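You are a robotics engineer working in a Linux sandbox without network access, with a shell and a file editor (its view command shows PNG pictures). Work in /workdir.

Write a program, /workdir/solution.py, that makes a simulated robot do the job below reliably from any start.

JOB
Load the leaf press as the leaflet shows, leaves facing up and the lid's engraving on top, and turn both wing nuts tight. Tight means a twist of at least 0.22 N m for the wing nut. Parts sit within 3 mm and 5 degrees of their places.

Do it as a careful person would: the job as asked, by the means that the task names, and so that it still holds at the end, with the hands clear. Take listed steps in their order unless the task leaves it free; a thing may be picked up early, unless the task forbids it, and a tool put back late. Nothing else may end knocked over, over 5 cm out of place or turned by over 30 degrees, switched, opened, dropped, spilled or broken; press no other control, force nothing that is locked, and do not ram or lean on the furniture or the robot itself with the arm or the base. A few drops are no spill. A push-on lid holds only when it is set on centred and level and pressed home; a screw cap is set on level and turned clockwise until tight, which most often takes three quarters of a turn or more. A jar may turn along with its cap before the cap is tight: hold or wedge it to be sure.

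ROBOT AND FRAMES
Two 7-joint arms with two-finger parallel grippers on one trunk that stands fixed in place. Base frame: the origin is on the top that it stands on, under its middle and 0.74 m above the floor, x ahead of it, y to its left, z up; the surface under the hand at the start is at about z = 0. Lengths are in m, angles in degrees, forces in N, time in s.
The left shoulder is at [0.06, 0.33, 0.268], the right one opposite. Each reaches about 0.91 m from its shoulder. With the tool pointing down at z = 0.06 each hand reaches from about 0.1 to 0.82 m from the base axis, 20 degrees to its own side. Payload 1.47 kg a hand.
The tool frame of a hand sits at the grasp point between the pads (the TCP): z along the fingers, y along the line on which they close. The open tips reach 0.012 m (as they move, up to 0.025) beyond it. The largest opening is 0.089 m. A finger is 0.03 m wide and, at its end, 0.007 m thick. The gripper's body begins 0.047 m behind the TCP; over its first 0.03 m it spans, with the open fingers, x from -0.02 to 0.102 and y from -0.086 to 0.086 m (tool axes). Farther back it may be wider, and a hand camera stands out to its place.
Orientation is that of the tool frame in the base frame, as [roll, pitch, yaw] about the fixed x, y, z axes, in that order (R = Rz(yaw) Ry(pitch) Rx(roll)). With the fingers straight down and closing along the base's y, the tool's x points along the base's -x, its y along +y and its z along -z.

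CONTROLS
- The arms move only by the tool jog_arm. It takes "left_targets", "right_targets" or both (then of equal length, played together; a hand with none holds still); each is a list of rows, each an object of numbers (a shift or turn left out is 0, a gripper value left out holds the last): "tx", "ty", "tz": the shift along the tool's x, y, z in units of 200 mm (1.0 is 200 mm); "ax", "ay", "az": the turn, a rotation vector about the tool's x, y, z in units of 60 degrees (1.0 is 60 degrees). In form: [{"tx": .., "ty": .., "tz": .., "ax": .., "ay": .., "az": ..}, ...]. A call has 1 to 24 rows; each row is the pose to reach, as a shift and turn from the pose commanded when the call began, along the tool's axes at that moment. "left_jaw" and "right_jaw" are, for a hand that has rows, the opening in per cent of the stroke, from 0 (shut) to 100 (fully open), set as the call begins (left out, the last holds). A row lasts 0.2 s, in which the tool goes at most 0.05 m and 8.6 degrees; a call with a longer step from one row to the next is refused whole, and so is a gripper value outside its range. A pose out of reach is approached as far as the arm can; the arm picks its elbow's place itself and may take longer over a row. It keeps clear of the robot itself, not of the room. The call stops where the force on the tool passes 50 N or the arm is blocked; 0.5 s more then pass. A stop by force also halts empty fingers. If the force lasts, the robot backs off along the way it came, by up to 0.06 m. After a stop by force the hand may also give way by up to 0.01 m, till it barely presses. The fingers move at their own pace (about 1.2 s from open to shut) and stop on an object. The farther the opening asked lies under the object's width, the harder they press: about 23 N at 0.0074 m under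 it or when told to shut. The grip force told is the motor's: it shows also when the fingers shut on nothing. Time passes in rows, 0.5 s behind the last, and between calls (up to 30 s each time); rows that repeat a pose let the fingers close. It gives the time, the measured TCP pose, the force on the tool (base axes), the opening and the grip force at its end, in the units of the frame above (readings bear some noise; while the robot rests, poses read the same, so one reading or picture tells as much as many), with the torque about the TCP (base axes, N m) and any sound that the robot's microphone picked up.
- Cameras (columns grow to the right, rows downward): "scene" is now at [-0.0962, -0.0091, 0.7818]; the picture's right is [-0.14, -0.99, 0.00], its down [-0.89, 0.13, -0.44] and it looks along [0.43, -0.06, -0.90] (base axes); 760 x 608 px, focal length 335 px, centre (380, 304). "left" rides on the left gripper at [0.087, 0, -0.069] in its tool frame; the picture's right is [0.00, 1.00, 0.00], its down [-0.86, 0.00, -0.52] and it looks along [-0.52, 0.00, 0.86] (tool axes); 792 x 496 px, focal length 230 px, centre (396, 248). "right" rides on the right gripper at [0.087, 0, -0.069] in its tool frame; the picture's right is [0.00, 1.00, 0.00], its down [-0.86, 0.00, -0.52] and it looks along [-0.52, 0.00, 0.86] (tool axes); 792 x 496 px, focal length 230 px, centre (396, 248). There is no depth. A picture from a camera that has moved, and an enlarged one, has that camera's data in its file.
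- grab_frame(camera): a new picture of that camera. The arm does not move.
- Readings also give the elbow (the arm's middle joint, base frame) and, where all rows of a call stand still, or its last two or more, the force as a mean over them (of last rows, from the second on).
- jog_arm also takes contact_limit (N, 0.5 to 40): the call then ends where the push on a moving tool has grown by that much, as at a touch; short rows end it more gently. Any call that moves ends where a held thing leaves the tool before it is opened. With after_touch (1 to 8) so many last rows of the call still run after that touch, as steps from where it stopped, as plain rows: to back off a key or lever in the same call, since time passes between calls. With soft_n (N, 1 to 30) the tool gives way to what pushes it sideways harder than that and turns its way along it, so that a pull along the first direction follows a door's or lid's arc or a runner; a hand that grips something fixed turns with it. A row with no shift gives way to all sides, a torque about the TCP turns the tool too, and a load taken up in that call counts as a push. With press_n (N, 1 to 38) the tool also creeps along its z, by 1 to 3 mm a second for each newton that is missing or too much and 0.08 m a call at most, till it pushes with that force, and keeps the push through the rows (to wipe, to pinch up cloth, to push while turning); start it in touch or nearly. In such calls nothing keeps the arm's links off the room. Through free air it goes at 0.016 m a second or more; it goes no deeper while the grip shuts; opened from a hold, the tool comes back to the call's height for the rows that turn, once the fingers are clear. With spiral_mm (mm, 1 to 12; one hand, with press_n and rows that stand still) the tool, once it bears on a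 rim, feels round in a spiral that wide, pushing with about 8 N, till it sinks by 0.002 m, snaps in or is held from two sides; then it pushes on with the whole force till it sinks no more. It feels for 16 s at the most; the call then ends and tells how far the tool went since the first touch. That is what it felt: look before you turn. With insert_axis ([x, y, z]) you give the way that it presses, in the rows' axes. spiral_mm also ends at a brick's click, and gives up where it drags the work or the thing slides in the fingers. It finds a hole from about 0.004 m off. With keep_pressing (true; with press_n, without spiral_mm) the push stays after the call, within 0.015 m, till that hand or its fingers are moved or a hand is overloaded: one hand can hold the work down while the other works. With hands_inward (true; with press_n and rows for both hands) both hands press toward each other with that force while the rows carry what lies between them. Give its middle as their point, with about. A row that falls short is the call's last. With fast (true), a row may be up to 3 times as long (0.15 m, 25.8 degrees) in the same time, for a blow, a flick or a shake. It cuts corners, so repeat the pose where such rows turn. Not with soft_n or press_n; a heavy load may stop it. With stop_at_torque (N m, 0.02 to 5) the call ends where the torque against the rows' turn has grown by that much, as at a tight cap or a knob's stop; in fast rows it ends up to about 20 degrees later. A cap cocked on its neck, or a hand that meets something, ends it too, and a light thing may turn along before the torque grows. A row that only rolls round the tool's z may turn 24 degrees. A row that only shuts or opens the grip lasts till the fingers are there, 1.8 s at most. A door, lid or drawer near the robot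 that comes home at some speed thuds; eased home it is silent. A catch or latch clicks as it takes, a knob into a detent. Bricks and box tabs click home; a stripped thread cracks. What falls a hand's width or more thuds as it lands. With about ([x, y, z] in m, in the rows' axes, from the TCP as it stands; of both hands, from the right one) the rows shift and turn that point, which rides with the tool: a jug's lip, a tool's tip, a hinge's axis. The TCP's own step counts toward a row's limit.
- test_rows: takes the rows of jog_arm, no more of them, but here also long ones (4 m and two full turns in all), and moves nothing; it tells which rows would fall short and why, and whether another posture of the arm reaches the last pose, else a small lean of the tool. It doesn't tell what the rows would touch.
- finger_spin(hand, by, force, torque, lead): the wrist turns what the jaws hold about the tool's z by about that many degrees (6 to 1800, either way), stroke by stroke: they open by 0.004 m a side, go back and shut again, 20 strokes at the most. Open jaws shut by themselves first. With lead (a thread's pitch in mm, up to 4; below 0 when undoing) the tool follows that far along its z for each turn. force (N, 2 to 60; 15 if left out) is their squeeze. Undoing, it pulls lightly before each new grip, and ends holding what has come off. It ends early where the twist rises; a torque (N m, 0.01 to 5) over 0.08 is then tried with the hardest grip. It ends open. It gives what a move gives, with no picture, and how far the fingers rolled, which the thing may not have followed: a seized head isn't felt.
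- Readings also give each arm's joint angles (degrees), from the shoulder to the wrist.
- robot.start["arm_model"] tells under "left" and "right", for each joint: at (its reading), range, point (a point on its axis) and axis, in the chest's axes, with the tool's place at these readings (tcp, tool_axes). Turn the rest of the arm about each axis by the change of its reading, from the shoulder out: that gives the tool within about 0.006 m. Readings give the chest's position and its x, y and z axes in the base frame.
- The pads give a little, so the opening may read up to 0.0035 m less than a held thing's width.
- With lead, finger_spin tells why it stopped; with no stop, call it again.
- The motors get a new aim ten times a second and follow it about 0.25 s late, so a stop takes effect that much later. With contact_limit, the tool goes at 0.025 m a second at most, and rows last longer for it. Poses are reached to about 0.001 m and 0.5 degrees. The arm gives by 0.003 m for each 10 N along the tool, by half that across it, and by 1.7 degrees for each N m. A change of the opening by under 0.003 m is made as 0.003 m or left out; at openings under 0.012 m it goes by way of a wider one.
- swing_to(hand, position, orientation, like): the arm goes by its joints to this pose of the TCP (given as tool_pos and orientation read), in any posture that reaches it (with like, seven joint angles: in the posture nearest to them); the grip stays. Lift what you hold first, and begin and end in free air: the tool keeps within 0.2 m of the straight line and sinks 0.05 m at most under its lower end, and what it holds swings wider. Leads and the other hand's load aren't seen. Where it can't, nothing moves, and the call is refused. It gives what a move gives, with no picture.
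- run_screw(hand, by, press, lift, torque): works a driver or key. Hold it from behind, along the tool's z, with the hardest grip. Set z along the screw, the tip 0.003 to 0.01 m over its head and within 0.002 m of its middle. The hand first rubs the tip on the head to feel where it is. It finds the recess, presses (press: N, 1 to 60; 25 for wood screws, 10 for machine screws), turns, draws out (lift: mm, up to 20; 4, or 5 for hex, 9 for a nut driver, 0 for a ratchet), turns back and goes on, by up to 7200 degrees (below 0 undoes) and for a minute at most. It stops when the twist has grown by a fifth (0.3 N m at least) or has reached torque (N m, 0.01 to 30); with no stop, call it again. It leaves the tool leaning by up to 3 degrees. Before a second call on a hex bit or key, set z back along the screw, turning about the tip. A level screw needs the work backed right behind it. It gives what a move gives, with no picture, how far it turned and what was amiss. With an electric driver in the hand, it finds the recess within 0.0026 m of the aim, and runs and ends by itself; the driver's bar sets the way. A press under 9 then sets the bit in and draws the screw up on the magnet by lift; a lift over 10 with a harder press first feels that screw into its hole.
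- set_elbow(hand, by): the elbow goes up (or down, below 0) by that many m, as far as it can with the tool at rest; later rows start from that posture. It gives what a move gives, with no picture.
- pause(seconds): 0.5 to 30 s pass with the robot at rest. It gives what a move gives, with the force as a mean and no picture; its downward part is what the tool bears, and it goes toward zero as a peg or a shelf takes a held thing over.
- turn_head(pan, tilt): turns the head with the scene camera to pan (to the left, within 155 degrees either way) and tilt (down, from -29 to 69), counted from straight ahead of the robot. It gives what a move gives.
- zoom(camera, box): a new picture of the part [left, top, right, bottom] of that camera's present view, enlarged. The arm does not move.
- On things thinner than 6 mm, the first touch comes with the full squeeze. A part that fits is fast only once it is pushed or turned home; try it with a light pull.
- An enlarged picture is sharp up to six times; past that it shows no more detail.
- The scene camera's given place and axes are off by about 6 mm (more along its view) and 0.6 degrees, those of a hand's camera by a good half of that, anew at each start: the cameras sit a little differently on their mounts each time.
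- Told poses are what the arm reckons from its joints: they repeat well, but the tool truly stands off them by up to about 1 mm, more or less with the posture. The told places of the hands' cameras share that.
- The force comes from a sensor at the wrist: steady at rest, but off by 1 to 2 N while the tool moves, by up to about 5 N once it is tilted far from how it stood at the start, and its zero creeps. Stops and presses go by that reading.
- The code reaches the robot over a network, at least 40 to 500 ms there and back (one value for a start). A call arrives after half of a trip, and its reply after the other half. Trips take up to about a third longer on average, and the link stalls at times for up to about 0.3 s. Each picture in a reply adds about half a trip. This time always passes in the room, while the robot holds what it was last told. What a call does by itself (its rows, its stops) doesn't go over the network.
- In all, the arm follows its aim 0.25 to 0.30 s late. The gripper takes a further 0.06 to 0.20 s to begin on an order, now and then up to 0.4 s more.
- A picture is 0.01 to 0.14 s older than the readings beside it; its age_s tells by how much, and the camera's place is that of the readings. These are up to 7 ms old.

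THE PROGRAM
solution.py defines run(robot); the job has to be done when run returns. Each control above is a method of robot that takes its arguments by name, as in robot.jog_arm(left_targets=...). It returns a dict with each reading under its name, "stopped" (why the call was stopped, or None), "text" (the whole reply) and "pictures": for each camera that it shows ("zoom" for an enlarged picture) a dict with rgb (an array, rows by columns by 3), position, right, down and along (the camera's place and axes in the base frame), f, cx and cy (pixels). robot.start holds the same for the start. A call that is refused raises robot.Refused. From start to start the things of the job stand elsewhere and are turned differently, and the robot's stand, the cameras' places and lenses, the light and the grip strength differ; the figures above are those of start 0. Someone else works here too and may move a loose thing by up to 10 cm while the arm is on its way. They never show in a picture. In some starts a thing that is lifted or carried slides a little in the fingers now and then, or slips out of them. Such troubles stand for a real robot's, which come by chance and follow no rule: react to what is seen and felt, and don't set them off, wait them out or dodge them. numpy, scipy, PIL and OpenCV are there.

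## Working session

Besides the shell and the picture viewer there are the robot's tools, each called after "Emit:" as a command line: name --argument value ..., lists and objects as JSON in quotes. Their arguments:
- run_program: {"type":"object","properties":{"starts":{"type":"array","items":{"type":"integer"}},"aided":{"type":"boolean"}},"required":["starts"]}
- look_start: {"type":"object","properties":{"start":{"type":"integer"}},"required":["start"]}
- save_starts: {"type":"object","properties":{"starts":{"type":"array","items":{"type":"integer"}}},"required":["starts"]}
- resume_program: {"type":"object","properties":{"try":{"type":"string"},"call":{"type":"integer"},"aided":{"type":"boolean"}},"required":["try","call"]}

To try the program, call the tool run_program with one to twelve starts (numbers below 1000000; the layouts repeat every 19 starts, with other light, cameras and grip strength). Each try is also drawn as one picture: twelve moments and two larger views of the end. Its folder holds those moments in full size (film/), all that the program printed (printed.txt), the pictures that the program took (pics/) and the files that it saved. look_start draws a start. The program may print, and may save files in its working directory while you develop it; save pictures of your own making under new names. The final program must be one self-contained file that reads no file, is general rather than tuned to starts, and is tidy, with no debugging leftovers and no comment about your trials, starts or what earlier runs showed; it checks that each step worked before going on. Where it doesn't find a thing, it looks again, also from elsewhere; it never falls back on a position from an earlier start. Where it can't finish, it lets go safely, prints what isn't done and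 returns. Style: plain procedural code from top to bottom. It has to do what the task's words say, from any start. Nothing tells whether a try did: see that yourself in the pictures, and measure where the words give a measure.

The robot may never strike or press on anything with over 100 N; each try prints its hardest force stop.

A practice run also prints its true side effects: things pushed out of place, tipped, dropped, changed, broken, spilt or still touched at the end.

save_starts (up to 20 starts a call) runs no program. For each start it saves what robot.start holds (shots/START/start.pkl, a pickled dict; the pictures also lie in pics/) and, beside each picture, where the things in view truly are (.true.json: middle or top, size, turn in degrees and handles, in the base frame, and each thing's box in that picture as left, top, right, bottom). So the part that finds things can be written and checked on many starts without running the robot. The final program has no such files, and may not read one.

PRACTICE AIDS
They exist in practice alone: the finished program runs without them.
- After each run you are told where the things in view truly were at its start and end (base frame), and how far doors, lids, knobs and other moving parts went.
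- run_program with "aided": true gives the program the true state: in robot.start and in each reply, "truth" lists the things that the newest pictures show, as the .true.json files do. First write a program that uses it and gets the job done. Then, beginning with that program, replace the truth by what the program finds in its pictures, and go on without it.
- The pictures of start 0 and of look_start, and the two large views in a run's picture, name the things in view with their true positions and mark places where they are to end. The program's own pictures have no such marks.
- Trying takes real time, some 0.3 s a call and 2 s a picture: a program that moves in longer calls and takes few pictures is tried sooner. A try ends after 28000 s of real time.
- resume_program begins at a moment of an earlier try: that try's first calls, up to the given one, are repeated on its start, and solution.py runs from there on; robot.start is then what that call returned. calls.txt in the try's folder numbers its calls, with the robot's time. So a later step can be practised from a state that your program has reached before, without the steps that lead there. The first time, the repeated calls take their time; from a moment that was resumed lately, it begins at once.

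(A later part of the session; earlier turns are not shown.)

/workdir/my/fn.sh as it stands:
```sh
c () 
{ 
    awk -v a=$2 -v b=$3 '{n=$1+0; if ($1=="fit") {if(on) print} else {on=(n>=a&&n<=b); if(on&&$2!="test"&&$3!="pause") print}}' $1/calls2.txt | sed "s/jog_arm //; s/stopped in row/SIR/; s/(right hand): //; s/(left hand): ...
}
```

```bash
cd /workdir/runs; . ../my/fn.sh; grep -n "!!" 017_start2/trace.txt | cut -c1-150; grep -n "sticks" -B14 017_start2/trace.txt | cut -c1-160
```

```text
16:  67  115.5   !! examine the base isn't where it was
19:  73  119.3   !! examine the base isn't where it was
20:  86  126.7   !! examine the base isn't where it was
21:  93  140.6   !! examine the base isn't where it was
22:  97  146.4   !! examine the base isn't where it was
29: 142  216.2   !! examine the base isn't where it was
55: 212  304.9   !! load_layer the felt sticks on the bolts
132: 413  597.5   !! measure_held_plate the felt doesn't sit in the fingers as it should
182: 562  802.5     !! pick the fingers missed the nut
192: 589  848.6     !! move_nut the right arm was stopped: stopped in row 3 (right hand): the held thing left the tool; the commanded pose is now the 
201: 635  922.5     !! pick the fingers missed the nut
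226: 792 1172.4     !! run_down the wing nut isn't between the fingers
232: 818 1190.3   !! load_nut can't see the wing nut on its bolt
238: 841 1205.8   !! load_nut can't see the wing nut on its bolt
244: 864 1221.6   !! load_nut can't see the wing nut on its bolt
41- 176  253.9     = find_bolt [ 0.12 -0.24] s 0.62
42- 176  253.9     = examine r base [348.6 -71.9  24. ] yaw 89.9 lean 0.0 | err [0.6 0.1] yaw -0.1 tilt 0 z [0.009, 0.073]
43- 185  270.8   = examine l felt [ 227.1 -286.8   27. ] yaw 90.0 lean 0.0 | err [0.1 0.2] yaw -0.0 tilt 0 z [0.021, 0.027]
44- 194  275.6   = find_bolt [-0.12 -0.12] s 0.65
45- 195  275.6   = find_bolt [0.   0.48] s 0.41
46- 195  275.6   = examine l base [348.7 -71.3  24. ] yaw 89.8 lean 0.0 | err [0.7 0.7] yaw -0.2 tilt 0 z [0.009, 0.073]
47- 198  280.2   = support 1.00
48- 201  287.4   = pick l felt [ 1.1  0.  16.5] yaw -270 lean 12 o 0.0482 g 3.9
49- 205  293.0   = support 0.85
50- 205  293.0   = measure_held_plate [ 0.93  0.22 16.22] [  1.22 -12.29  -0.35]
51- 205  293.0   = find_bolt [ 0.   -0.72] s 0.41
52- 210  300.6   = support 0.70
53- 210  300.6   = measure_held_plate [ 1.14  0.3  15.79] [  1.27 -12.31  -0.36]
54- 210  300.6   = slip_over_bolts at [ 0.1 -0.4 -8.3]
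55: 212  304.9   !! load_layer the felt sticks on the bolts
```

```bash
cd /workdir/runs; . ../my/fn.sh; c 017_start2 205 216 | cut -c1-150; echo; c 017_start2 244 254 | cut -c1-150; echo;  c 017_start1 238 250 | cut -c1-150; ls 008_start0; grep -n -i "felt" 008_start0/printed.txt | head -20; sed -n 1,80p 008_start0/printed.txt | cut -c1-200
```

```text
206 294.5 left n4 {} [349.5,-67.4,97.2] [178.9,-12.0,-90.4] F[-0.3,0.3,0.0] T0.01 o0.0482 g4.3 J[11,14,41,131,-1,30,-40]  
207 296.1 left n5 {} [349.4,-67.8,97.4] [178.8,-12.5,-90.4] F[-0.2,0.2,-0.2] T0.01 o0.0482 g4.4 J[10,14,41,131,0,30,-40]  
208 299.3 left n13 {cl: 3} [349.5,-68.0,86.0] [178.8,-12.5,-90.4] F[0.0,0.4,0.2] T0.02 o0.0482 g4.1 J[11,15,40,131,-2,28,-39]  
   fit [348.8 -72.4  70.7] lean 0.2 sup 0.84
211 303.8 left n12 {cl: 8} [348.6,-68.1,50.3] [178.9,-12.5,-90.4] F[-0.2,0.3,0.5] T0.0 o0.0482 g4.0 J[15,21,36,132,-7,23,-36]  
212 304.9 left n7 {cl: 3} [348.9,-68.0,50.3] [178.9,-12.5,-90.4] F[-0.1,0.5,0.5] T0.02 o0.0482 g4.1 J[15,21,36,132,-7,23,-36] SIR 3 force
213 306.3 left n4 {} [349.2,-67.9,129.4] [178.8,-12.5,-90.3] F[-0.2,0.4,-0.2] T0.01 o0.0482 g3.6 J[8,9,44,130,5,35,-43]  
214 308.9 left n10 {} [227.2,-281.8,130.4] [179.8,-12.0,-90.0] F[-0.4,0.4,0.0] T0.01 o0.0482 g4.3 J[45,34,34,96,-21,44,-3]  
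215 312.7 left n3 {cl: 6} [228.1,-281.9,49.3] [-179.8,-12.3,-90.1] F[0.0,0.2,-0.1] T0.02 o0.0482 g4.6 J[48,41,29,99,-27,35,0]  
216 315.2 left n15 {cl: 3} [228.0,-282.6,42.7] [-179.8,-12.4,-90.1] F[0.3,0.6,0.7] T-0.01 o0.0482 g3.4 J[49,42,29,99,-27,34,0] SIR 10 force

245 348.6 left n4 {} [349.2,-72.8,96.5] [-179.7,-0.3,-90.4] F[-0.4,0.5,0.0] T0.01 o0.049 g3.7 J[19,18,36,121,-16,44,-25]  
246 351.7 left n13 {cl: 3} [349.0,-73.2,84.4] [-179.7,-0.3,-90.4] F[-0.4,0.5,0.5] T0.02 o0.049 g3.1 J[20,20,36,122,-17,43,-24]  
   fit [349.2 -72.   68.5] lean 0.2 sup 0.85
249 356.2 left n12 {cl: 8} [349.0,-72.9,51.7] [-179.7,-0.3,-90.4] F[-0.3,0.2,-0.1] T0.01 o0.049 g3.1 J[22,24,33,122,-21,39,-21]  
250 358.0 left n7 {cl: 3} [349.2,-72.9,47.4] [-179.7,-0.3,-90.4] F[-0.3,0.4,0.5] T0.01 o0.049 g3.7 J[22,25,33,122,-21,38,-21] SIR 6 force
251 359.4 left n1 {'left_jaw': 76} [349.2,-72.9,47.4] [-179.7,-0.3,-90.4] F[-0.6,0.6,0.3] T0.0 o0.0677 g0.1 J[22,25,33,122,-21,38,-21]  
252 360.7 left n3 {} [349.2,-72.6,77.5] [-179.7,-0.3,-90.4] F[0.1,0.5,0.3] T0.0 o0.0677 g0.1 J[20,21,35,122,-18,42,-24]  
254 362.1 left n4 {} [349.3,-73.4,129.9] [-179.7,-0.3,-90.4] F[-0.1,0.6,0.4] T0.0 o0.0677 g0.1 J[18,15,38,120,-12,49,-28]  

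238 393.1 right n14 {} [295.5,-322.2,129.5] [179.9,-0.1,10.5] F[-0.4,-0.3,-0.1] T-0.01 o0.0484 g3.8 J[74,-96,-62,162,-65,104,48]  
239 396.6 right n14 {} [320.7,-217.7,102.3] [179.7,-0.2,90.8] F[0.1,0.2,-0.3] T0.0 o0.0484 g4.7 J[103,-96,-72,156,-76,102,-11]  
   fit [ 320.9 -217.8   86.7] lean 0.3 sup 0.84
242 399.7 right n4 {} [322.1,-188.7,97.6] [179.6,-0.2,90.8] F[-0.5,-0.4,-0.7] T-0.01 o0.0484 g4.3 J[110,-94,-73,154,-77,100,-6]  
243 401.4 right n5 {} [321.8,-188.7,97.5] [179.0,-0.5,90.3] F[-0.3,-0.2,-0.3] T-0.01 o0.0484 g4.2 J[109,-94,-73,155,-78,100,-6]  
244 403.1 right n5 {} [321.2,-189.9,97.3] [179.6,-0.2,90.8] F[0.1,-0.1,-0.1] T0.0 o0.0484 g4.0 J[109,-94,-73,154,-77,100,-7]  
245 404.7 right n5 {} [321.9,-187.6,98.1] [179.2,-0.1,90.4] F[-0.4,-0.2,-0.6] T0.01 o0.0484 g3.6 J[110,-94,-73,154,-77,100,-6]  
246 406.4 right n5 {} [321.4,-189.4,97.7] [179.3,-0.4,90.6] F[0.0,-0.4,-0.4] T-0.01 o0.0484 g4.2 J[109,-94,-73,155,-77,100,-6]  
247 408.0 right n5 {} [322.0,-188.7,97.7] [179.3,-0.4,90.7] F[0.1,0.2,-0.5] T-0.01 o0.0484 g4.4 J[109,-94,-73,154,-77,100,-6]  
248 411.3 right n13 {cl: 3} [322.1,-188.4,86.1] [179.3,-0.4,90.6] F[-0.4,-0.2,0.1] T0.01 o0.0484 g3.8 J[109,-94,-76,155,-79,99,-6]  
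   fit [ 322.5 -188.4   69.6] lean 1.6 sup 0.87
calls.txt
film
film.png
log.pkl
pics
printed.txt
solution.py
5:[('felt pad', [0.421, 0.1, 0.024], -89.0, 0), ('red leaf blotter', [0.327, -0.325, 0.024], -89.0, 0), ('yellow leaf blotter', [0.225, 0.098, 0.024], -89.0, 0), ('green leaf blotter', [0.425, -0.324, 0.024], -89.0, 0), ('felt pad', [0.229, -0.326, 0.101], -89.0, 0), ('press lid', [0.323, 0.099, 0.027], -89.0, 0)]
9:[('press base', [0.406, -0.109, 0.041], 90.0, 0), ('felt pad', [0.421, 0.1, 0.024], -89.0, 0), ('red leaf blotter', [0.327, -0.325, 0.024], -89.0, 0), ('yellow leaf blotter', [0.225, 0.098, 0.024], -89.0, 0), ('green leaf blotter', [0.425, -0.324, 0.024], -89.0, 0), ('felt pad', [0.407, -0.109, 0.027], -90.0, 0), ('press lid', [0.323, 0.099, 0.027], -89.0, 0)]
12:[('felt pad', [0.421, 0.1, 0.024], -89.0, 0), ('red leaf blotter', [0.327, -0.325, 0.102], -89.0, 1), ('yellow leaf blotter', [0.225, 0.098, 0.024], -89.0, 0), ('green leaf blotter', [0.425, -0.324, 0.024], -89.0, 0), ('felt pad', [0.407, -0.109, 0.027], -90.0, 0), ('press lid', [0.323, 0.099, 0.027], -89.0, 0)]
39:[('press base', [0.406, -0.11, 0.041], 90.0, 0), ('felt pad', [0.421, 0.1, 0.024], -89.0, 0), ('red leaf blotter', [0.406, -0.109, 0.033], -90.0, 0), ('yellow leaf blotter', [0.225, 0.098, 0.024], -89.0, 0), ('green leaf blotter', [0.425, -0.324, 0.024], -89.0, 0), ('felt pad', [0.406, -0.11, 0.027], -90.0, 0), ('press lid', [0.323, 0.099, 0.027], -89.0, 0)]
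42:[('felt pad', [0.421, 0.1, 0.024], -89.0, 0), ('red leaf blotter', [0.406, -0.109, 0.033], -90.0, 0), ('yellow leaf blotter', [0.226, 0.099, 0.103], -89.0, 3), ('green leaf blotter', [0.425, -0.324, 0.024], -89.0, 0), ('felt pad', [0.406, -0.11, 0.027], -90.0, 0), ('press lid', [0.323, 0.099, 0.027], -89.0, 0)]
46:[('press base', [0.406, -0.11, 0.041], 90.0, 0), ('felt pad', [0.421, 0.1, 0.024], -89.0, 0), ('red leaf blotter', [0.407, -0.109, 0.033], -90.0, 0), ('yellow leaf blotter', [0.406, -0.109, 0.038], -90.0, 0), ('green leaf blotter', [0.425, -0.324, 0.024], -89.0, 0), ('felt pad', [0.406, -0.11, 0.027], -90.0, 0), ('press lid', [0.323, 0.099, 0.027], -89.0, 0)]
49:[('felt pad', [0.421, 0.1, 0.024], -89.0, 0), ('red leaf blotter', [0.407, -0.109, 0.033], -90.0, 0), ('yellow leaf blotter', [0.406, -0.109, 0.038], -90.0, 0), ('green leaf blotter', [0.425, -0.324, 0.104], -89.0, 1), ('felt pad', [0.406, -0.11, 0.027], -90.0, 0), ('press lid', [0.323, 0.099, 0.027], -89.0, 0)]
53:[('press base', [0.406, -0.11, 0.041], 90.0, 0), ('felt pad', [0.421, 0.1, 0.024], -89.0, 0), ('red leaf blotter', [0.407, -0.109, 0.033], -90.0, 0), ('yellow leaf blotter', [0.407, -0.109, 0.038], -90.0, 0), ('green leaf blotter', [0.407, -0.109, 0.043], -90.0, 0), ('felt pad', [0.406, -0.11, 0.027], -90.0, 0), ('press lid', [0.323, 0.099, 0.027], -89.0, 0)]
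57:[('felt pad', [0.421, 0.1, 0.103], -89.0, 0), ('red leaf blotter', [0.407, -0.109, 0.033], -90.0, 0), ('yellow leaf blotter', [0.407, -0.109, 0.038], -90.0, 0), ('green leaf blotter', [0.407, -0.109, 0.043], -90.0, 0), ('felt pad', [0.406, -0.11, 0.027], -90.0, 0), ('press lid', [0.323, 0.099, 0.027], -89.0, 0)]
61:[('press base', [0.406, -0.11, 0.041], 90.0, 0), ('felt pad', [0.406, -0.11, 0.048], -90.0, 0), ('red leaf blotter', [0.407, -0.109, 0.033], -90.0, 0), ('yellow leaf blotter', [0.407, -0.109, 0.038], -90.0, 0), ('green leaf blotter', [0.407, -0.109, 0.043], -90.0, 0), ('felt pad', [0.406, -0.11, 0.027], -90.0, 0), ('press lid', [0.323, 0.099, 0.027], -89.0, 0)]
64:[('felt pad', [0.406, -0.11, 0.048], -90.0, 0), ('red leaf blotter', [0.407, -0.109, 0.033], -90.0, 0), ('yellow leaf blotter', [0.407, -0.109, 0.038], -90.0, 0), ('green leaf blotter', [0.407, -0.109, 0.043], -90.0, 0), ('felt pad', [0.406, -0.11, 0.027], -90.0, 0), ('press lid', [0.324, 0.099, 0.108], -89.0, 0)]
70:[('press base', [0.406, -0.109, 0.041], 90.0, 0), ('felt pad', [0.405, -0.109, 0.048], -90.0, 0), ('red leaf blotter', [0.407, -0.109, 0.032], -90.0, 0), ('yellow leaf blotter', [0.407, -0.109, 0.037], -90.0, 0), ('green leaf blotter', [0.407, -0.109, 0.042], -90.0, 0), ('felt pad', [0.406, -0.109, 0.027], -90.0, 0), ('press lid', [0.405, -0.109, 0.057], -90.0, 0)]
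swing right [0.3, -0.5, 0.3] [-35, -30, 0, 130, 0, 80, -120] -> [0.3003, -0.4996, 0.2999] [-179.9, -0.2, 90.1] [-28.5, -36.7, -5.1, 137.2, -3.0, 79.5, -122.2] None 2.6
swing left [0.3, 0.33, 0.3] [0, -30, 0, 130, 0, 80, -90] -> [0.3, 0.3303, 0.2994] [179.9, -0.1, -90.1] [1.1, -48.3, -0.8, 143.8, -0.6, 84.6, -89.5] None 4.6
jaw 0.053 0.0533 0.4 [-0.1, -0.1, 0.3] 15.6
jaw 0.0495 0.0497 2.9 [-0.2, 0.0, 0.7] 16.8
[('felt pad', [0.421, 0.1, 0.024], -89.0, 0), ('red leaf blotter', [0.327, -0.325, 0.024], -89.0, 0), ('yellow leaf blotter', [0.225, 0.098, 0.024], -89.0, 0), ('green leaf blotter', [0.425, -0.324, 0
try (0, 0) [ 0.5 -0.2] [ 0.2 -0.6] [179.9, 0.2, 90.2] depth 6.9 [-0.1, -0.2, -0.1] False
seated 0.026654748603351954 0.024 [0.2, 0.0, 1.0] stopped in row 15 (right hand): the force on the tool changed by as much as was asked; the commanded pose now lies on the row's line, as far along as 
jaw 0.068 0.0676 0.0 [-0.1, 0.1, 0.2] 32.8
[('press base', [0.406, -0.109, 0.041], 90.0, 0), ('felt pad', [0.421, 0.1, 0.024], -89.0, 0), ('red leaf blotter', [0.327, -0.325, 0.024], -89.0, 0), ('yellow leaf blotter', [0.225, 0.098, 0.024], -8
swing right [0.33, -0.42, 0.18] [0, -10, 0, 130, 0, 60, -90] -> [0.3296, -0.42, 0.1792] [179.9, 0.1, 90.0] [-6.6, -35.7, -11.3, 156.3, -7.7, 58.9, -101.8] None 37.2
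jaw 0.052 0.0541 17.5 [-0.1, 0.1, 0.2] 47.2
[('felt pad', [0.421, 0.1, 0.024], -89.0, 0), ('red leaf blotter', [0.327, -0.325, 0.102], -89.0, 1), ('yellow leaf blotter', [0.225, 0.098, 0.024], -89.0, 0), ('green leaf blotter', [0.425, -0.324, 0
try (0, -3.0) [ 0.1 -3. ] [ 0.4 -2.9] [-180.0, -0.1, 89.9] depth -0.3 [0.3, 0.0, 1.0] True
try (0, -2.4) [ 0.4 -2.1] [ 0.1 -1.7] [180.0, 0.0, 89.8] depth 0.6 [0.2, 0.5, -0.4] True
try (0, -1.7999999999999998) [ 0.3 -2.1] [ 0.4 -1.7] [-180.0, 0.0, 89.9] depth 6.9 [-0.1, 0.1, -0.2] False
try (0, -1.2) [ 0.1 -1. ] [-0.2 -1.4] [-179.9, 0.0, 89.8] depth 6.5 [0.2, -0.3, 0.1] False
try (0, -0.6) [ 0.4 -0.8] [ 0.5 -0.5] [180.0, 0.1, 90.3] depth 6.3 [-0.1, 0.1, 0.1] False
try (0, 0.0) [0.2 0.2] [0.2 0.2] [-179.9, 0.1, 89.8] depth 0.2 [-0.2, -0.8, 0.0] True
try (0, 0.6) [0.2 0.7] [0.3 0.6] [-180.0, 0.0, 89.8] depth -0.1 [0.3, -0.1, 0.3] True
try (0, 1.2) [0.  1.6] [0.1 1.6] [180.0, 0.0, 89.9] depth -0.3 [-0.2, -0.4, 0.9] True
try (0, 1.7999999999999998) [0.3 1.8] [0.  1.6] [180.0, 0.0, 89.9] depth -0.3 [0.1, -0.2, 0.7] True
try (0, 2.4) [-0.7  2.6] [-0.3  2.6] [179.8, 0.0, 89.8] depth -0.2 [-0.1, 0.1, 1.0] True
try (0, 3.0) [-0.4  2.7] [-0.5  2.8] [179.8, 0.0, 90.3] depth -0.3 [0.1, 0.2, 0.7] True
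try (-3.0, -0.6) [-3.  -0.2] [-2.9 -0.1] [179.8, 0.4, 89.8] depth -0.9 [0.0, 0.2, -0.2] True
try (-2.4, -0.6) [-2.5 -1.1] [-2.6 -1.2] [-179.8, -0.1, 89.7] depth -0.5 [0.0, 0.2, 0.8] True
try (-1.7999999999999998, -0.6) [-1.8 -1.3] [-1.3 -0.9] [179.8, 0.1, 90.0] depth 7.1 [0.6, -0.1, 0.3] False
try (-1.2, -0.6) [-1.3 -0.8] [-1.1 -0.8] [-180.0, 0.3, 90.0] depth 7.3 [-0.1, -0.3, 0.0] False
try (-0.6, -0.6) [-0.8 -0.4] [-0.8 -0.5] [180.0, -0.2, 90.0] depth 6.3 [0.2, 0.0, 0.0] False
try (0.0, -0.6) [ 0.2 -0.7] [ 0.2 -0.6] [180.0, -0.2, 90.0] depth 6.6 [0.0, 0.0, 0.0] False
try (0.6, -0.6) [ 1.3 -1.9] [ 1.4 -1.5] [-179.6, -0.2, 89.9] depth -0.3 [-0.4, -0.2, 0.7] True
try (1.2, -0.6) [ 1.4 -0.5] [ 1.1 -0.6] [179.9, 0.2, 90.0] depth 0.0 [-0.1, 0.3, 0.7] True
try (1.7999999999999998, -0.6) [ 1.8 -0.4] [ 1.6 -0.4] [179.8, 0.1, 89.9] depth -0.3 [0.0, -0.2, 0.4] True
try (2.4, -0.6) [ 2.7 -0.8] [ 2.7 -0.7] [-179.7, 0.1, 89.9] depth 0.0 [-0.3, 0.0, 0.8] True
try (3.0, -0.6) [ 2.7 -0.6] [ 2.8 -0.5] [-179.7, 0.1, 89.9] depth -0.2 [-0.4, -0.2, 0.7] True
try (0, 0) [ 0.1 -0.4] [-0.1 -0.4] [179.7, -0.3, 89.9] depth 1.5 [-0.3, 0.3, 0.1] True
try (0, -1) [-0.2 -0.4] [-0.4 -0.6] [-179.7, 0.2, 90.2] depth 7.7 [-0.1, 0.4, 0.1] False
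seated 0.030154748603351957 0.03 [0.0, 0.3, 0.1] stopped in row 13 (right hand): the force on the tool changed by as much as was asked; the commanded pose now lies on the row's line, as far along as t
jaw 0.068 0.0676 0.0 [-0.2, 0.0, 0.1] 201.9
[('press base', [0.406, -0.11, 0.041], 90.0, 0), ('felt pad', [0.421, 0.1, 0.024], -89.0, 0), ('red leaf blotter', [0.406, -0.109, 0.033], -90.0, 0), ('yellow leaf blotter', [0.225, 0.098, 0.024], -89
swing right [0.33, -0.42, 0.18] [0, -10, 0, 130, 0, 60, -90] -> [0.3294, -0.4197, 0.1797] [179.9, 0.0, 89.8] [-6.2, -35.7, -11.6, 156.2, -7.8, 59.1, -101.5] None 204.8
jaw 0.052 0.0541 17.2 [-0.2, 0.3, 1.0] 210.3
[('felt pad', [0.421, 0.1, 0.024], -89.0, 0), ('red leaf blotter', [0.406, -0.109, 0.033], -90.0, 0), ('yellow leaf blotter', [0.226, 0.099, 0.103], -89.0, 3), ('green leaf blotter', [0.425, -0.324, 0
try (0, 0) [0.3 0. ] [ 0.3 -0.5] [-180.0, -0.1, -90.1] depth 7.8 [-0.3, 0.0, 0.4] False
seated 0.03615474860335195 0.034999999999999996 [-0.5, -0.2, 0.9] stopped in row 11 (left hand): the force on the tool changed by as much as was asked; the commanded pose now lies on the row's line, a
jaw 0.068 0.0681 0.1 [-0.3, -0.1, 0.6] 224.8
[('press base', [0.406, -0.11, 0.041], 90.0, 0), ('felt pad', [0.421, 0.1, 0.024], -89.0, 0), ('red leaf blotter', [0.407, -0.109, 0.033], -90.0, 0), ('yellow leaf blotter', [0.406, -0.109, 0.038], -9
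swing left [0.33, 0.22, 0.18] [0, -10, 0, 130, 0, 60, -90] -> [0.3292, 0.2202, 0.1799] [-179.9, -0.2, -90.0] [24.0, -33.4, -1.9, 155.3, -1.0, 58.0, -67.0] None 228.1
jaw 0.052 0.0541 16.8 [-0.1, 0.1, 0.7] 239.8
[('felt pad', [0.421, 0.1, 0.024], -89.0, 0), ('red leaf blotter', [0.407, -0.109, 0.033], -90.0, 0), ('yellow leaf blotter', [0.406, -0.109, 0.038], -90.0, 0), ('green leaf blotter', [0.425, -0.324, 
try (0, 0) [-0.1 -0.2] [0.3 0. ] [179.7, -0.1, 90.2] depth 6.7 [-0.1, 0.2, 0.0] False
seated 0.04075474860335196 0.039999999999999994 [0.0, -0.2, 0.4] stopped in row 10 (right hand): the force on the tool changed by as much as was asked; the commanded pose now lies on the row's line, a
jaw 0.068 0.0681 0.1 [-0.1, 0.0, 0.0] 253.4
[('press base', [0.406, -0.11, 0.041], 90.0, 0), ('felt pad', [0.421, 0.1, 0.024], -89.0, 0), ('red leaf blotter', [0.407, -0.109, 0.033], -90.0, 0), ('yellow leaf blotter', [0.407, -0.109, 0.038], -9
swing right [0.33, -0.42, 0.18] [0, -10, 0, 130, 0, 60, -90] -> [0.3303, -0.4203, 0.18] [179.7, -0.1, 90.2] [-5.4, -35.8, -12.6, 156.2, -8.3, 59.0, -101.6] None 256.2
jaw 0.053 0.0533 0.1 [-0.5, 0.4, 0.9] 265.8
jaw 0.0495 0.0499 2.7 [-0.8, 0.4, 1.6] 266.9
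[('felt pad', [0.421, 0.1, 0.103], -89.0, 0), ('red leaf blotter', [0.407, -0.109, 0.033], -90.0, 0), ('yellow leaf blotter', [0.407, -0.109, 0.038], -90.0, 0), ('green leaf blotter', [0.407, -0.109, 
try (0, 0) [-0.3  0.2] [-0.3  0.1] [179.7, -0.2, -90.0] depth 6.7 [0.0, 0.2, 0.6] False
seated 0.04765474860335195 0.04499999999999999 [-1.0, 0.3, 1.3] stopped in row 8 (left hand): the force on the tool changed by as much as was asked; the commanded pose now lies on the row's line, as f
jaw 0.068 0.0676 0.1 [-0.7, 0.3, 0.4] 281.0
[('press base', [0.406, -0.11, 0.041], 90.0, 0), ('felt pad', [0.406, -0.11, 0.048], -90.0, 0), ('red leaf blotter', [0.407, -0.109, 0.033], -90.0, 0), ('yellow leaf blotter', [0.407, -0.109, 0.038], 
swing left [0.33, 0.22, 0.18] [0, -10, 0, 130, 0, 60, -90] -> [0.3297, 0.2206, 0.1796] [-179.9, -0.2, -90.1] [24.1, -33.4, -2.0, 155.3, -1.1, 57.9, -67.1] None 284.2
jaw 0.052 0.0541 17.3 [-0.4, -0.1, 0.5] 289.1
[('felt pad', [0.406, -0.11, 0.048], -90.0, 0), ('red leaf blotter', [0.407, -0.109, 0.033], -90.0, 0), ('yellow leaf blotter', [0.407, -0.109, 0.038], -90.0, 0), ('green leaf blotter', [0.407, -0.109
try (0, 0) [0.7 1.1] [0.2 0.6] [179.8, -0.1, -90.3] depth 0.7 [-0.5, 0.6, -0.6] True
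try (0, -1) [-0.3 -2. ] [ 0.  -1.7] [179.9, 0.3, -90.3] depth 1.0 [-0.6, 0.3, -0.4] True
try (-1, 0) [-0.7  0.4] [-0.8  0. ] [179.8, -0.1, -89.9] depth 6.6 [0.2, 0.1, -0.1] False
seated 0.05205474860335195 0.05099999999999999 [0.2, -0.2, -0.5] stopped in row 6 (left hand): the force on the tool changed by as much as was asked; the commanded pose now lies on the row's line, as 
jaw 0.068 0.0684 0.0 [-0.2, 0.0, 0.5] 318.5
[('press base', [0.406, -0.109, 0.041], 90.0, 0), ('felt pad', [0.405, -0.109, 0.048], -90.0, 0), ('red leaf blotter', [0.407, -0.109, 0.032], -90.0, 0), ('yellow leaf blotter', [0.407, -0.109, 0.037]
swing left [0.33, 0.22, 0.18] [0, -10, 0, 130, 0, 60, -90] -> [0.3303, 0.2204, 0.1798] [-179.8, -0.1, -89.8] [25.1, -33.3, -2.9, 155.2, -1.9, 57.8, -66.1] None 321.8
jaw 0 0.0221 23.0 [0.1, 0.6, 0.7] 328.0
[('steel washer', [0.23, -0.088, 0.02], -89.0, 0), ('steel washer', [0.231, -0.14, 0.108], -89.0, 2)]
try (0, -3.0) [ 0.  -2.6] [ 0.2 -2.6] [-179.8, 0.2, 89.9] depth 0.3 [0.2, 0.4, 0.7] True
try (0, -2.4) [-0.3 -2.5] [ 0.3 -1.9] [-179.7, 0.2, 89.9] depth 0.3 [0.1, 0.2, 0.7] True
try (0, -1.7999999999999998) [ 0.1 -2.3] [ 0.3 -1.9] [179.7, -0.2, 90.4] depth 0.3 [-0.1, 0.0, 1.1] True
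try (0, -1.2) [-0.4 -1.6] [-0.5 -1.6] [179.9, -0.3, 90.2] depth 0.4 [0.0, 0.2, 0.6] True
try (0, -0.6) [-0.1 -0.7] [-0.3 -0.8] [179.8, -0.4, 89.7] depth 6.4 [-0.5, 2.6, 0.4] False
try (0, 0.0) [-0.5 -0. ] [-0.3  0.2] [179.9, -0.3, 90.1] depth 7.7 [-0.2, 0.1, 0.4] False
try (0, 0.6) [0.1 0.8] [-0.5  0.4] [179.9, 0.2, 90.2] depth 7.3 [-0.1, 0.2, 0.0] False
```

```bash
cd /workdir/runs; for s in 0 2 8; do echo "== $s"; awk '/> load_nut/{on=1} on' 017_start$s/trace.txt | grep -v "sightings\|fit_nut\|low_carry\|find_bolt\|support" | cut -c1-150 | head -60; done
```

```text
== 0
 532  775.3 > load_nut 0
 544  786.1   = examine l nut [269.3 -56.9  14.5] yaw -24.4 lean 114.8 | err [-0.7  0.1] yaw -0.4 tilt 117 z [0.004, 0.025]
 544  786.1   > stand_up nut
 550  800.4     = pick l nut [-9.6  0.  20.9] yaw 65 lean 0 o 0.0356 g 22.6
 572  830.2   = examine l nut [ 353.3 -120.8   68.4] yaw -149.3 lean 115.8 | err [-0.7  0.2] yaw 0.7 tilt 117 z [0.058, 0.079]
 572  830.2   > stand_up nut
 578  841.2     = pick l nut [-9.6  0.  20.1] yaw -240 lean 0 o 0.0356 g 22.4
 600  871.2   = examine l nut [ 354.  -120.9   68.4] yaw 30.3 lean 115.3 | err [0.  0.1] yaw 0.3 tilt 117 z [0.058, 0.079]
 600  871.2   > stand_up nut
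 606  881.7     = pick l nut [-9.7 -0.  20.5] yaw -240 lean 0 o 0.0356 g 21.8
 628  911.9   = examine l nut [ 353.  -122.3   68.7] yaw -157.8 lean 115.7 | err [ 0.  -0.3] yaw -0.8 tilt 117 z [0.058, 0.079]
 628  911.9   > stand_up nut
 634  922.7     = pick l nut [-9.2  0.  20.1] yaw -248 lean 0 o 0.0356 g 22.5
 656  952.9   = examine l nut [ 354.8 -121.5   68.9] yaw 34.9 lean 116.8 | err [-0.2 -0.5] yaw -0.1 tilt 117 z [0.058, 0.079]
 656  952.9   > stand_up nut
 662  963.4     = pick l nut [-9.4  0.  20.3] yaw -235 lean 0 o 0.0356 g 23.1
 672  980.4   !! load_nut the wing nut doesn't stand up
 672  980.4 > recover
 672  980.4 > load_nut 0
 684  993.5   = examine l nut [ 343.9 -102.6   73.6] yaw 24.6 lean 13.1 | err [-0.1  0.4] yaw -0.4 tilt 0 z [0.063, 0.082]
 684  993.5   > start_nut nut 0
 708 1033.1   > run_down
 723 1069.0     STOP stopped in row 1 (left hand): the held thing left the tool; the commanded pose is now the measured one
 724 1070.2     !! run_down the wing nut isn't between the fingers
 724 1070.2 > recover
 726 1072.3 > load_nut 0
 731 1075.8   = examine l base [ 348.5 -112.5   24. ] yaw 90.1 lean 0.0 | err [-0.5  0.5] yaw -0.9 tilt 0 z [0.009, 0.073]
 743 1087.6   !! load_nut can't see the wing nut on its bolt
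 743 1087.6 > recover
 743 1087.6 > load_nut 0
 748 1091.3   = examine l base [ 348.6 -112.6   24. ] yaw 90.2 lean 0.0 | err [-0.4  0.4] yaw -0.8 tilt 0 z [0.009, 0.073]
 760 1103.0   !! load_nut can't see the wing nut on its bolt
 760 1103.0 > recover
 760 1103.0 > load_nut 0
 765 1106.6   = examine l base [ 348.5 -112.6   24. ] yaw 90.2 lean 0.0 | err [-0.5  0.4] yaw -0.8 tilt 0 z [0.009, 0.073]
 777 1118.2   !! load_nut can't see the wing nut on its bolt
 777 1118.2 > recover
 777 1118.2 > load_nut 0
 782 1121.9   = examine l base [ 348.6 -112.9   24. ] yaw 90.1 lean 0.0 | err [-0.4  0.1] yaw -0.9 tilt 0 z [0.009, 0.073]
 794 1133.3   !! load_nut can't see the wing nut on its bolt
 794 1133.3 > recover
 794 1133.3 > load_nut 0
 799 1137.1   = examine l base [ 348.9 -112.5   24. ] yaw 90.1 lean 0.0 | err [-0.1  0.5] yaw -0.9 tilt 0 z [0.009, 0.073]
 811 1148.5   !! load_nut can't see the wing nut on its bolt
 811 1148.5 > recover
 813 1156.3 END real 3165 cpu 35
== 2
 541  766.3 > load_nut 0
 553  779.0   = examine l nut [483.4 -60.2   8.2] yaw 15.2 lean 94.1 | err [-0.6  0.8] yaw 0.2 tilt 94 z [-0.005, 0.021]
 553  779.0   > stand_up nut
 553  779.0   > move_nut nut
 562  802.5     !! pick the fingers missed the nut
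 562  802.5 > recover
 564  804.9 > load_nut 0
 579  826.8   = examine l nut [489.9 -53.3   7.4] yaw 6.5 lean 90.1 | err [-0.1  0.7] yaw 0.5 tilt 90 z [-0.005, 0.018]
 579  826.8   > stand_up nut
 579  826.8   > move_nut nut
 587  847.5     = pick r nut [-6.2  0.  28.3] yaw -38 lean 0 o 0.0252 g 28.0
 589  848.6     STOP stopped in row 3 (right hand): the held thing left the tool; the commanded pose is now the measured one
 589  848.6     !! move_nut the right arm was stopped: stopped in row 3 (right hand): the held thing left the tool; the commanded pose is now the meas
 589  848.6 > recover
 591  851.6 > load_nut 0
 612  872.9   = examine r nut [495.2 -46.8   6.6] yaw -14.0 lean 90.7 | err [-0.8  1.2] yaw 2.0 tilt 90 z [-0.005, 0.018]
 627  904.2   = examine l nut [464.6  15.4  15.7] yaw 2.5 lean 89.6 | err [0.6 0.4] yaw -0.5 tilt 90 z [0.004, 0.027]
 627  904.2   > stand_up nut
 635  922.5     !! pick the fingers missed the nut
 635  922.5 > recover
 638  926.0 > load_nut 0
 650  940.0   = examine l nut [464.7  29.   15.4] yaw -134.2 lean 97.5 | err [-0.3  1. ] yaw -0.2 tilt 117 z [0.004, 0.025]
 650  940.0   > stand_up nut
 657  958.1     = pick l nut [-9.6  0.  20. ] yaw -44 lean 0 o 0.0356 g 27.5
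 680  993.0   = examine l nut [356.6 -82.8  68.7] yaw -150.7 lean 116.4 | err [0.6 0.2] yaw 0.3 tilt 117 z [0.058, 0.079]
 680  993.0   > stand_up nut
 686 1003.1     = pick l nut [-9.6  0.  21.4] yaw -241 lean 0 o 0.0356 g 27.7
 708 1032.4   = examine l nut [357.4 -82.1  68.5] yaw -142.7 lean 114.7 | err [ 0.4 -0.1] yaw 0.3 tilt 117 z [0.058, 0.079]
 708 1032.4   > stand_up nut
 714 1042.6     = pick l nut [-9.7  0.  20.5] yaw -233 lean 0 o 0.0356 g 28.3
 736 1070.3   = examine l nut [356.  -82.6  68.7] yaw -152.5 lean 115.4 | err [-0.   0.4] yaw 0.5 tilt 117 z [0.058, 0.079]
 736 1070.3   > stand_up nut
 742 1081.5     = pick l nut [-10.6   0.   20.1] yaw -242 lean 0 o 0.0356 g 26.5
 764 1108.5   = examine l nut [345.9 -64.3  73.8] yaw -149.3 lean 18.6 | err [0.9 0.7] yaw -3.3 tilt 0 z [0.063, 0.082]
 764 1108.5   > start_nut nut 0
 785 1151.5   > run_down
 791 1171.2     STOP stopped in row 1 (left hand): the held thing left the tool; the commanded pose is now the measured one
 792 1172.4     !! run_down the wing nut isn't between the fingers
 792 1172.4 > recover
 794 1174.4 > load_nut 0
 799 1177.8   = examine l base [349.6 -73.3  24. ] yaw 89.6 lean 0.0 | err [0.6 0.7] yaw -0.4 tilt 0 z [0.009, 0.073]
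 818 1190.3   !! load_nut can't see the wing nut on its bolt
 818 1190.3 > recover
 818 1190.3 > load_nut 0
 823 1194.0   = examine l base [349.5 -73.5  24. ] yaw 89.6 lean 0.0 | err [0.5 0.5] yaw -0.4 tilt 0 z [0.009, 0.073]
 841 1205.8   !! load_nut can't see the wing nut on its bolt
 841 1205.8 > recover
 841 1205.8 > load_nut 0
 846 1209.6   = examine l base [349.7 -73.6  24. ] yaw 89.6 lean 0.0 | err [0.7 0.4] yaw -0.4 tilt 0 z [0.009, 0.073]
 864 1221.6   !! load_nut can't see the wing nut on its bolt
 864 1221.6 > recover
 866 1233.8 END real 2991 cpu 39
== 8
 476  701.4 > load_nut 0
 488  712.1   = examine l nut [ 466.3 -165.6   14.8] yaw 64.7 lean 109.8 | err [-0.7 -0.6] yaw -0.3 tilt 117 z [0.004, 0.025]
 488  712.1   > stand_up nut
 495  729.9     = pick l nut [-9.5 -0.  20.6] yaw -25 lean 0 o 0.0357 g 20.7
 518  763.2   = examine l nut [ 348.4 -139.3   68.4] yaw -152.5 lean 115.1 | err [-0.6 -0.3] yaw 0.5 tilt 117 z [0.058, 0.079]
 518  763.2   > stand_up nut
 524  773.5     = pick l nut [-9.6  0.  20.4] yaw -243 lean 0 o 0.0357 g 21.2
 546  802.0   = examine l nut [ 348.2 -139.2   68.5] yaw -153.4 lean 114.6 | err [-0.8 -0.2] yaw 1.6 tilt 117 z [0.058, 0.079]
 546  802.0   > stand_up nut
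 552  812.9     = pick l nut [-9.8 -0.  20.4] yaw -244 lean 0 o 0.0357 g 20.8
 574  841.2   = examine l nut [ 348.  -140.3   68.4] yaw -158.6 lean 115.7 | err [-0.  -0.3] yaw 0.4 tilt 117 z [0.058, 0.079]
 574  841.2   > stand_up nut
 580  851.6     = pick l nut [-9.5  0.  20.1] yaw -248 lean 0 o 0.0357 g 21.4
 602  880.1   = examine l nut [ 348.4 -140.3   68.4] yaw 27.8 lean 115.7 | err [-0.6 -1.3] yaw 0.8 tilt 117 z [0.058, 0.079]
 602  880.1   > stand_up nut
 607  889.4     = pick l nut [-10.1  -0.   18.1] yaw -242 lean 0 o 0.0357 g 20.5
 617  905.1   !! load_nut the wing nut doesn't stand up
 617  905.1 > recover
 617  905.1 > load_nut 0
 629  917.6   = examine l nut [ 347.  -142.    68.4] yaw 14.2 lean 115.0 | err [-0. -1.] yaw 0.2 tilt 117 z [0.058, 0.079]
 629  917.6   > stand_up nut
 635  928.0     = pick l nut [-9.4  0.  20.7] yaw -256 lean 0 o 0.0357 g 20.8
 657  956.7   = examine l nut [ 348.8 -139.6   68.5] yaw -150.4 lean 114.9 | err [-0.2 -0.6] yaw 0.6 tilt 117 z [0.058, 0.079]
 657  956.7   > stand_up nut
 663  967.2     = pick l nut [-10.6  -0.   17.9] yaw -241 lean 0 o 0.0357 g 21.1
 685  995.4   = examine l nut [ 349.7 -139.8   68.4] yaw 32.4 lean 116.3 | err [-0.3 -0.8] yaw 0.4 tilt 117 z [0.058, 0.079]
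 685  995.4   > stand_up nut
 691 1005.9     = pick l nut [-9.7  0.  20.2] yaw -238 lean 0 o 0.0357 g 20.9
 713 1034.0   = examine l nut [ 348.  -141.1   69.1] yaw -152.6 lean 115.8 | err [-1.  -1.1] yaw 1.4 tilt 117 z [0.058, 0.079]
 713 1034.0   > stand_up nut
 719 1044.4     = pick l nut [-9.6  0.  19.7] yaw -242 lean 0 o 0.0357 g 20.9
 741 1072.9   = examine l nut [ 347.4 -144.    68.4] yaw 10.5 lean 116.2 | err [0.4 0. ] yaw -0.5 tilt 117 z [0.058, 0.079]
 741 1072.9   > stand_up nut
 747 1083.5     = pick l nut [-9.8  0.  20.2] yaw -259 lean 0 o 0.0357 g 21.1
 757 1100.0   !! load_nut the wing nut doesn't stand up
 757 1100.0 > recover
 757 1100.0 > load_nut 0
 769 1112.6   = examine l nut [ 349.1 -138.7   68.4] yaw 30.3 lean 115.1 | err [ 0.1 -0.7] yaw 0.3 tilt 117 z [0.058, 0.079]
 769 1112.6   > stand_up nut
 774 1121.6     = pick l nut [-10.5   0.   18.2] yaw -240 lean 0 o 0.0357 g 21.3
 796 1150.2   = examine l nut [ 349.1 -141.    68.4] yaw -150.9 lean 115.5 | err [ 0.1 -1. ] yaw 0.1 tilt 117 z [0.058, 0.079]
 796 1150.2   > stand_up nut
 802 1160.1     = pick l nut [-9.3  0.  20.4] yaw -241 lean 0 o 0.0357 g 21.0
 824 1188.5   = examine l nut [ 348.  -139.7   68.4] yaw 30.3 lean 115.3 | err [-1.  -0.7] yaw 1.3 tilt 117 z [0.058, 0.079]
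 824 1188.5   > stand_up nut
 830 1199.3     = pick l nut [-8.9  0.  19.9] yaw -239 lean 0 o 0.0357 g 20.2
 852 1227.8   = examine l nut [ 345.4 -141.1   68.5] yaw 17.9 lean 114.5 | err [-0.6 -1.1] yaw 1.9 tilt 117 z [0.058, 0.079]
 852 1227.8   > stand_up nut
 858 1238.6     = pick l nut [-9.6  0.  20.4] yaw -252 lean 0 o 0.0357 g 20.9
 880 1267.5   = examine l nut [ 352.2 -137.8   68.6] yaw 50.3 lean 116.2 | err [ 0.2 -0.8] yaw -0.7 tilt 117 z [0.058, 0.079]
 880 1267.5   > stand_up nut
 885 1276.1     = pick l nut [-10.   -0.   17.8] yaw -220 lean 0 o 0.0357 g 21.6
 895 1292.6   !! load_nut the wing nut doesn't stand up
 895 1292.6 > recover
 895 1292.6 > load_nut 0
 907 1305.2   = examine l nut [ 349.3 -139.3   68.4] yaw 31.1 lean 116.1 | err [-0.7 -0.3] yaw 1.1 tilt 117 z [0.058, 0.079]
 907 1305.2   > stand_up nut
 913 1315.6     = pick l nut [-9.4 -0.  19.8] yaw -239 lean 0 o 0.0357 g 21.2
 935 1344.2   = examine l nut [ 347.9 -139.7   68.4] yaw -155.6 lean 115.6 | err [-0.1 -0.7] yaw 0.4 tilt 117 z [0.058, 0.079]
 935 1344.2   > stand_up nut
```

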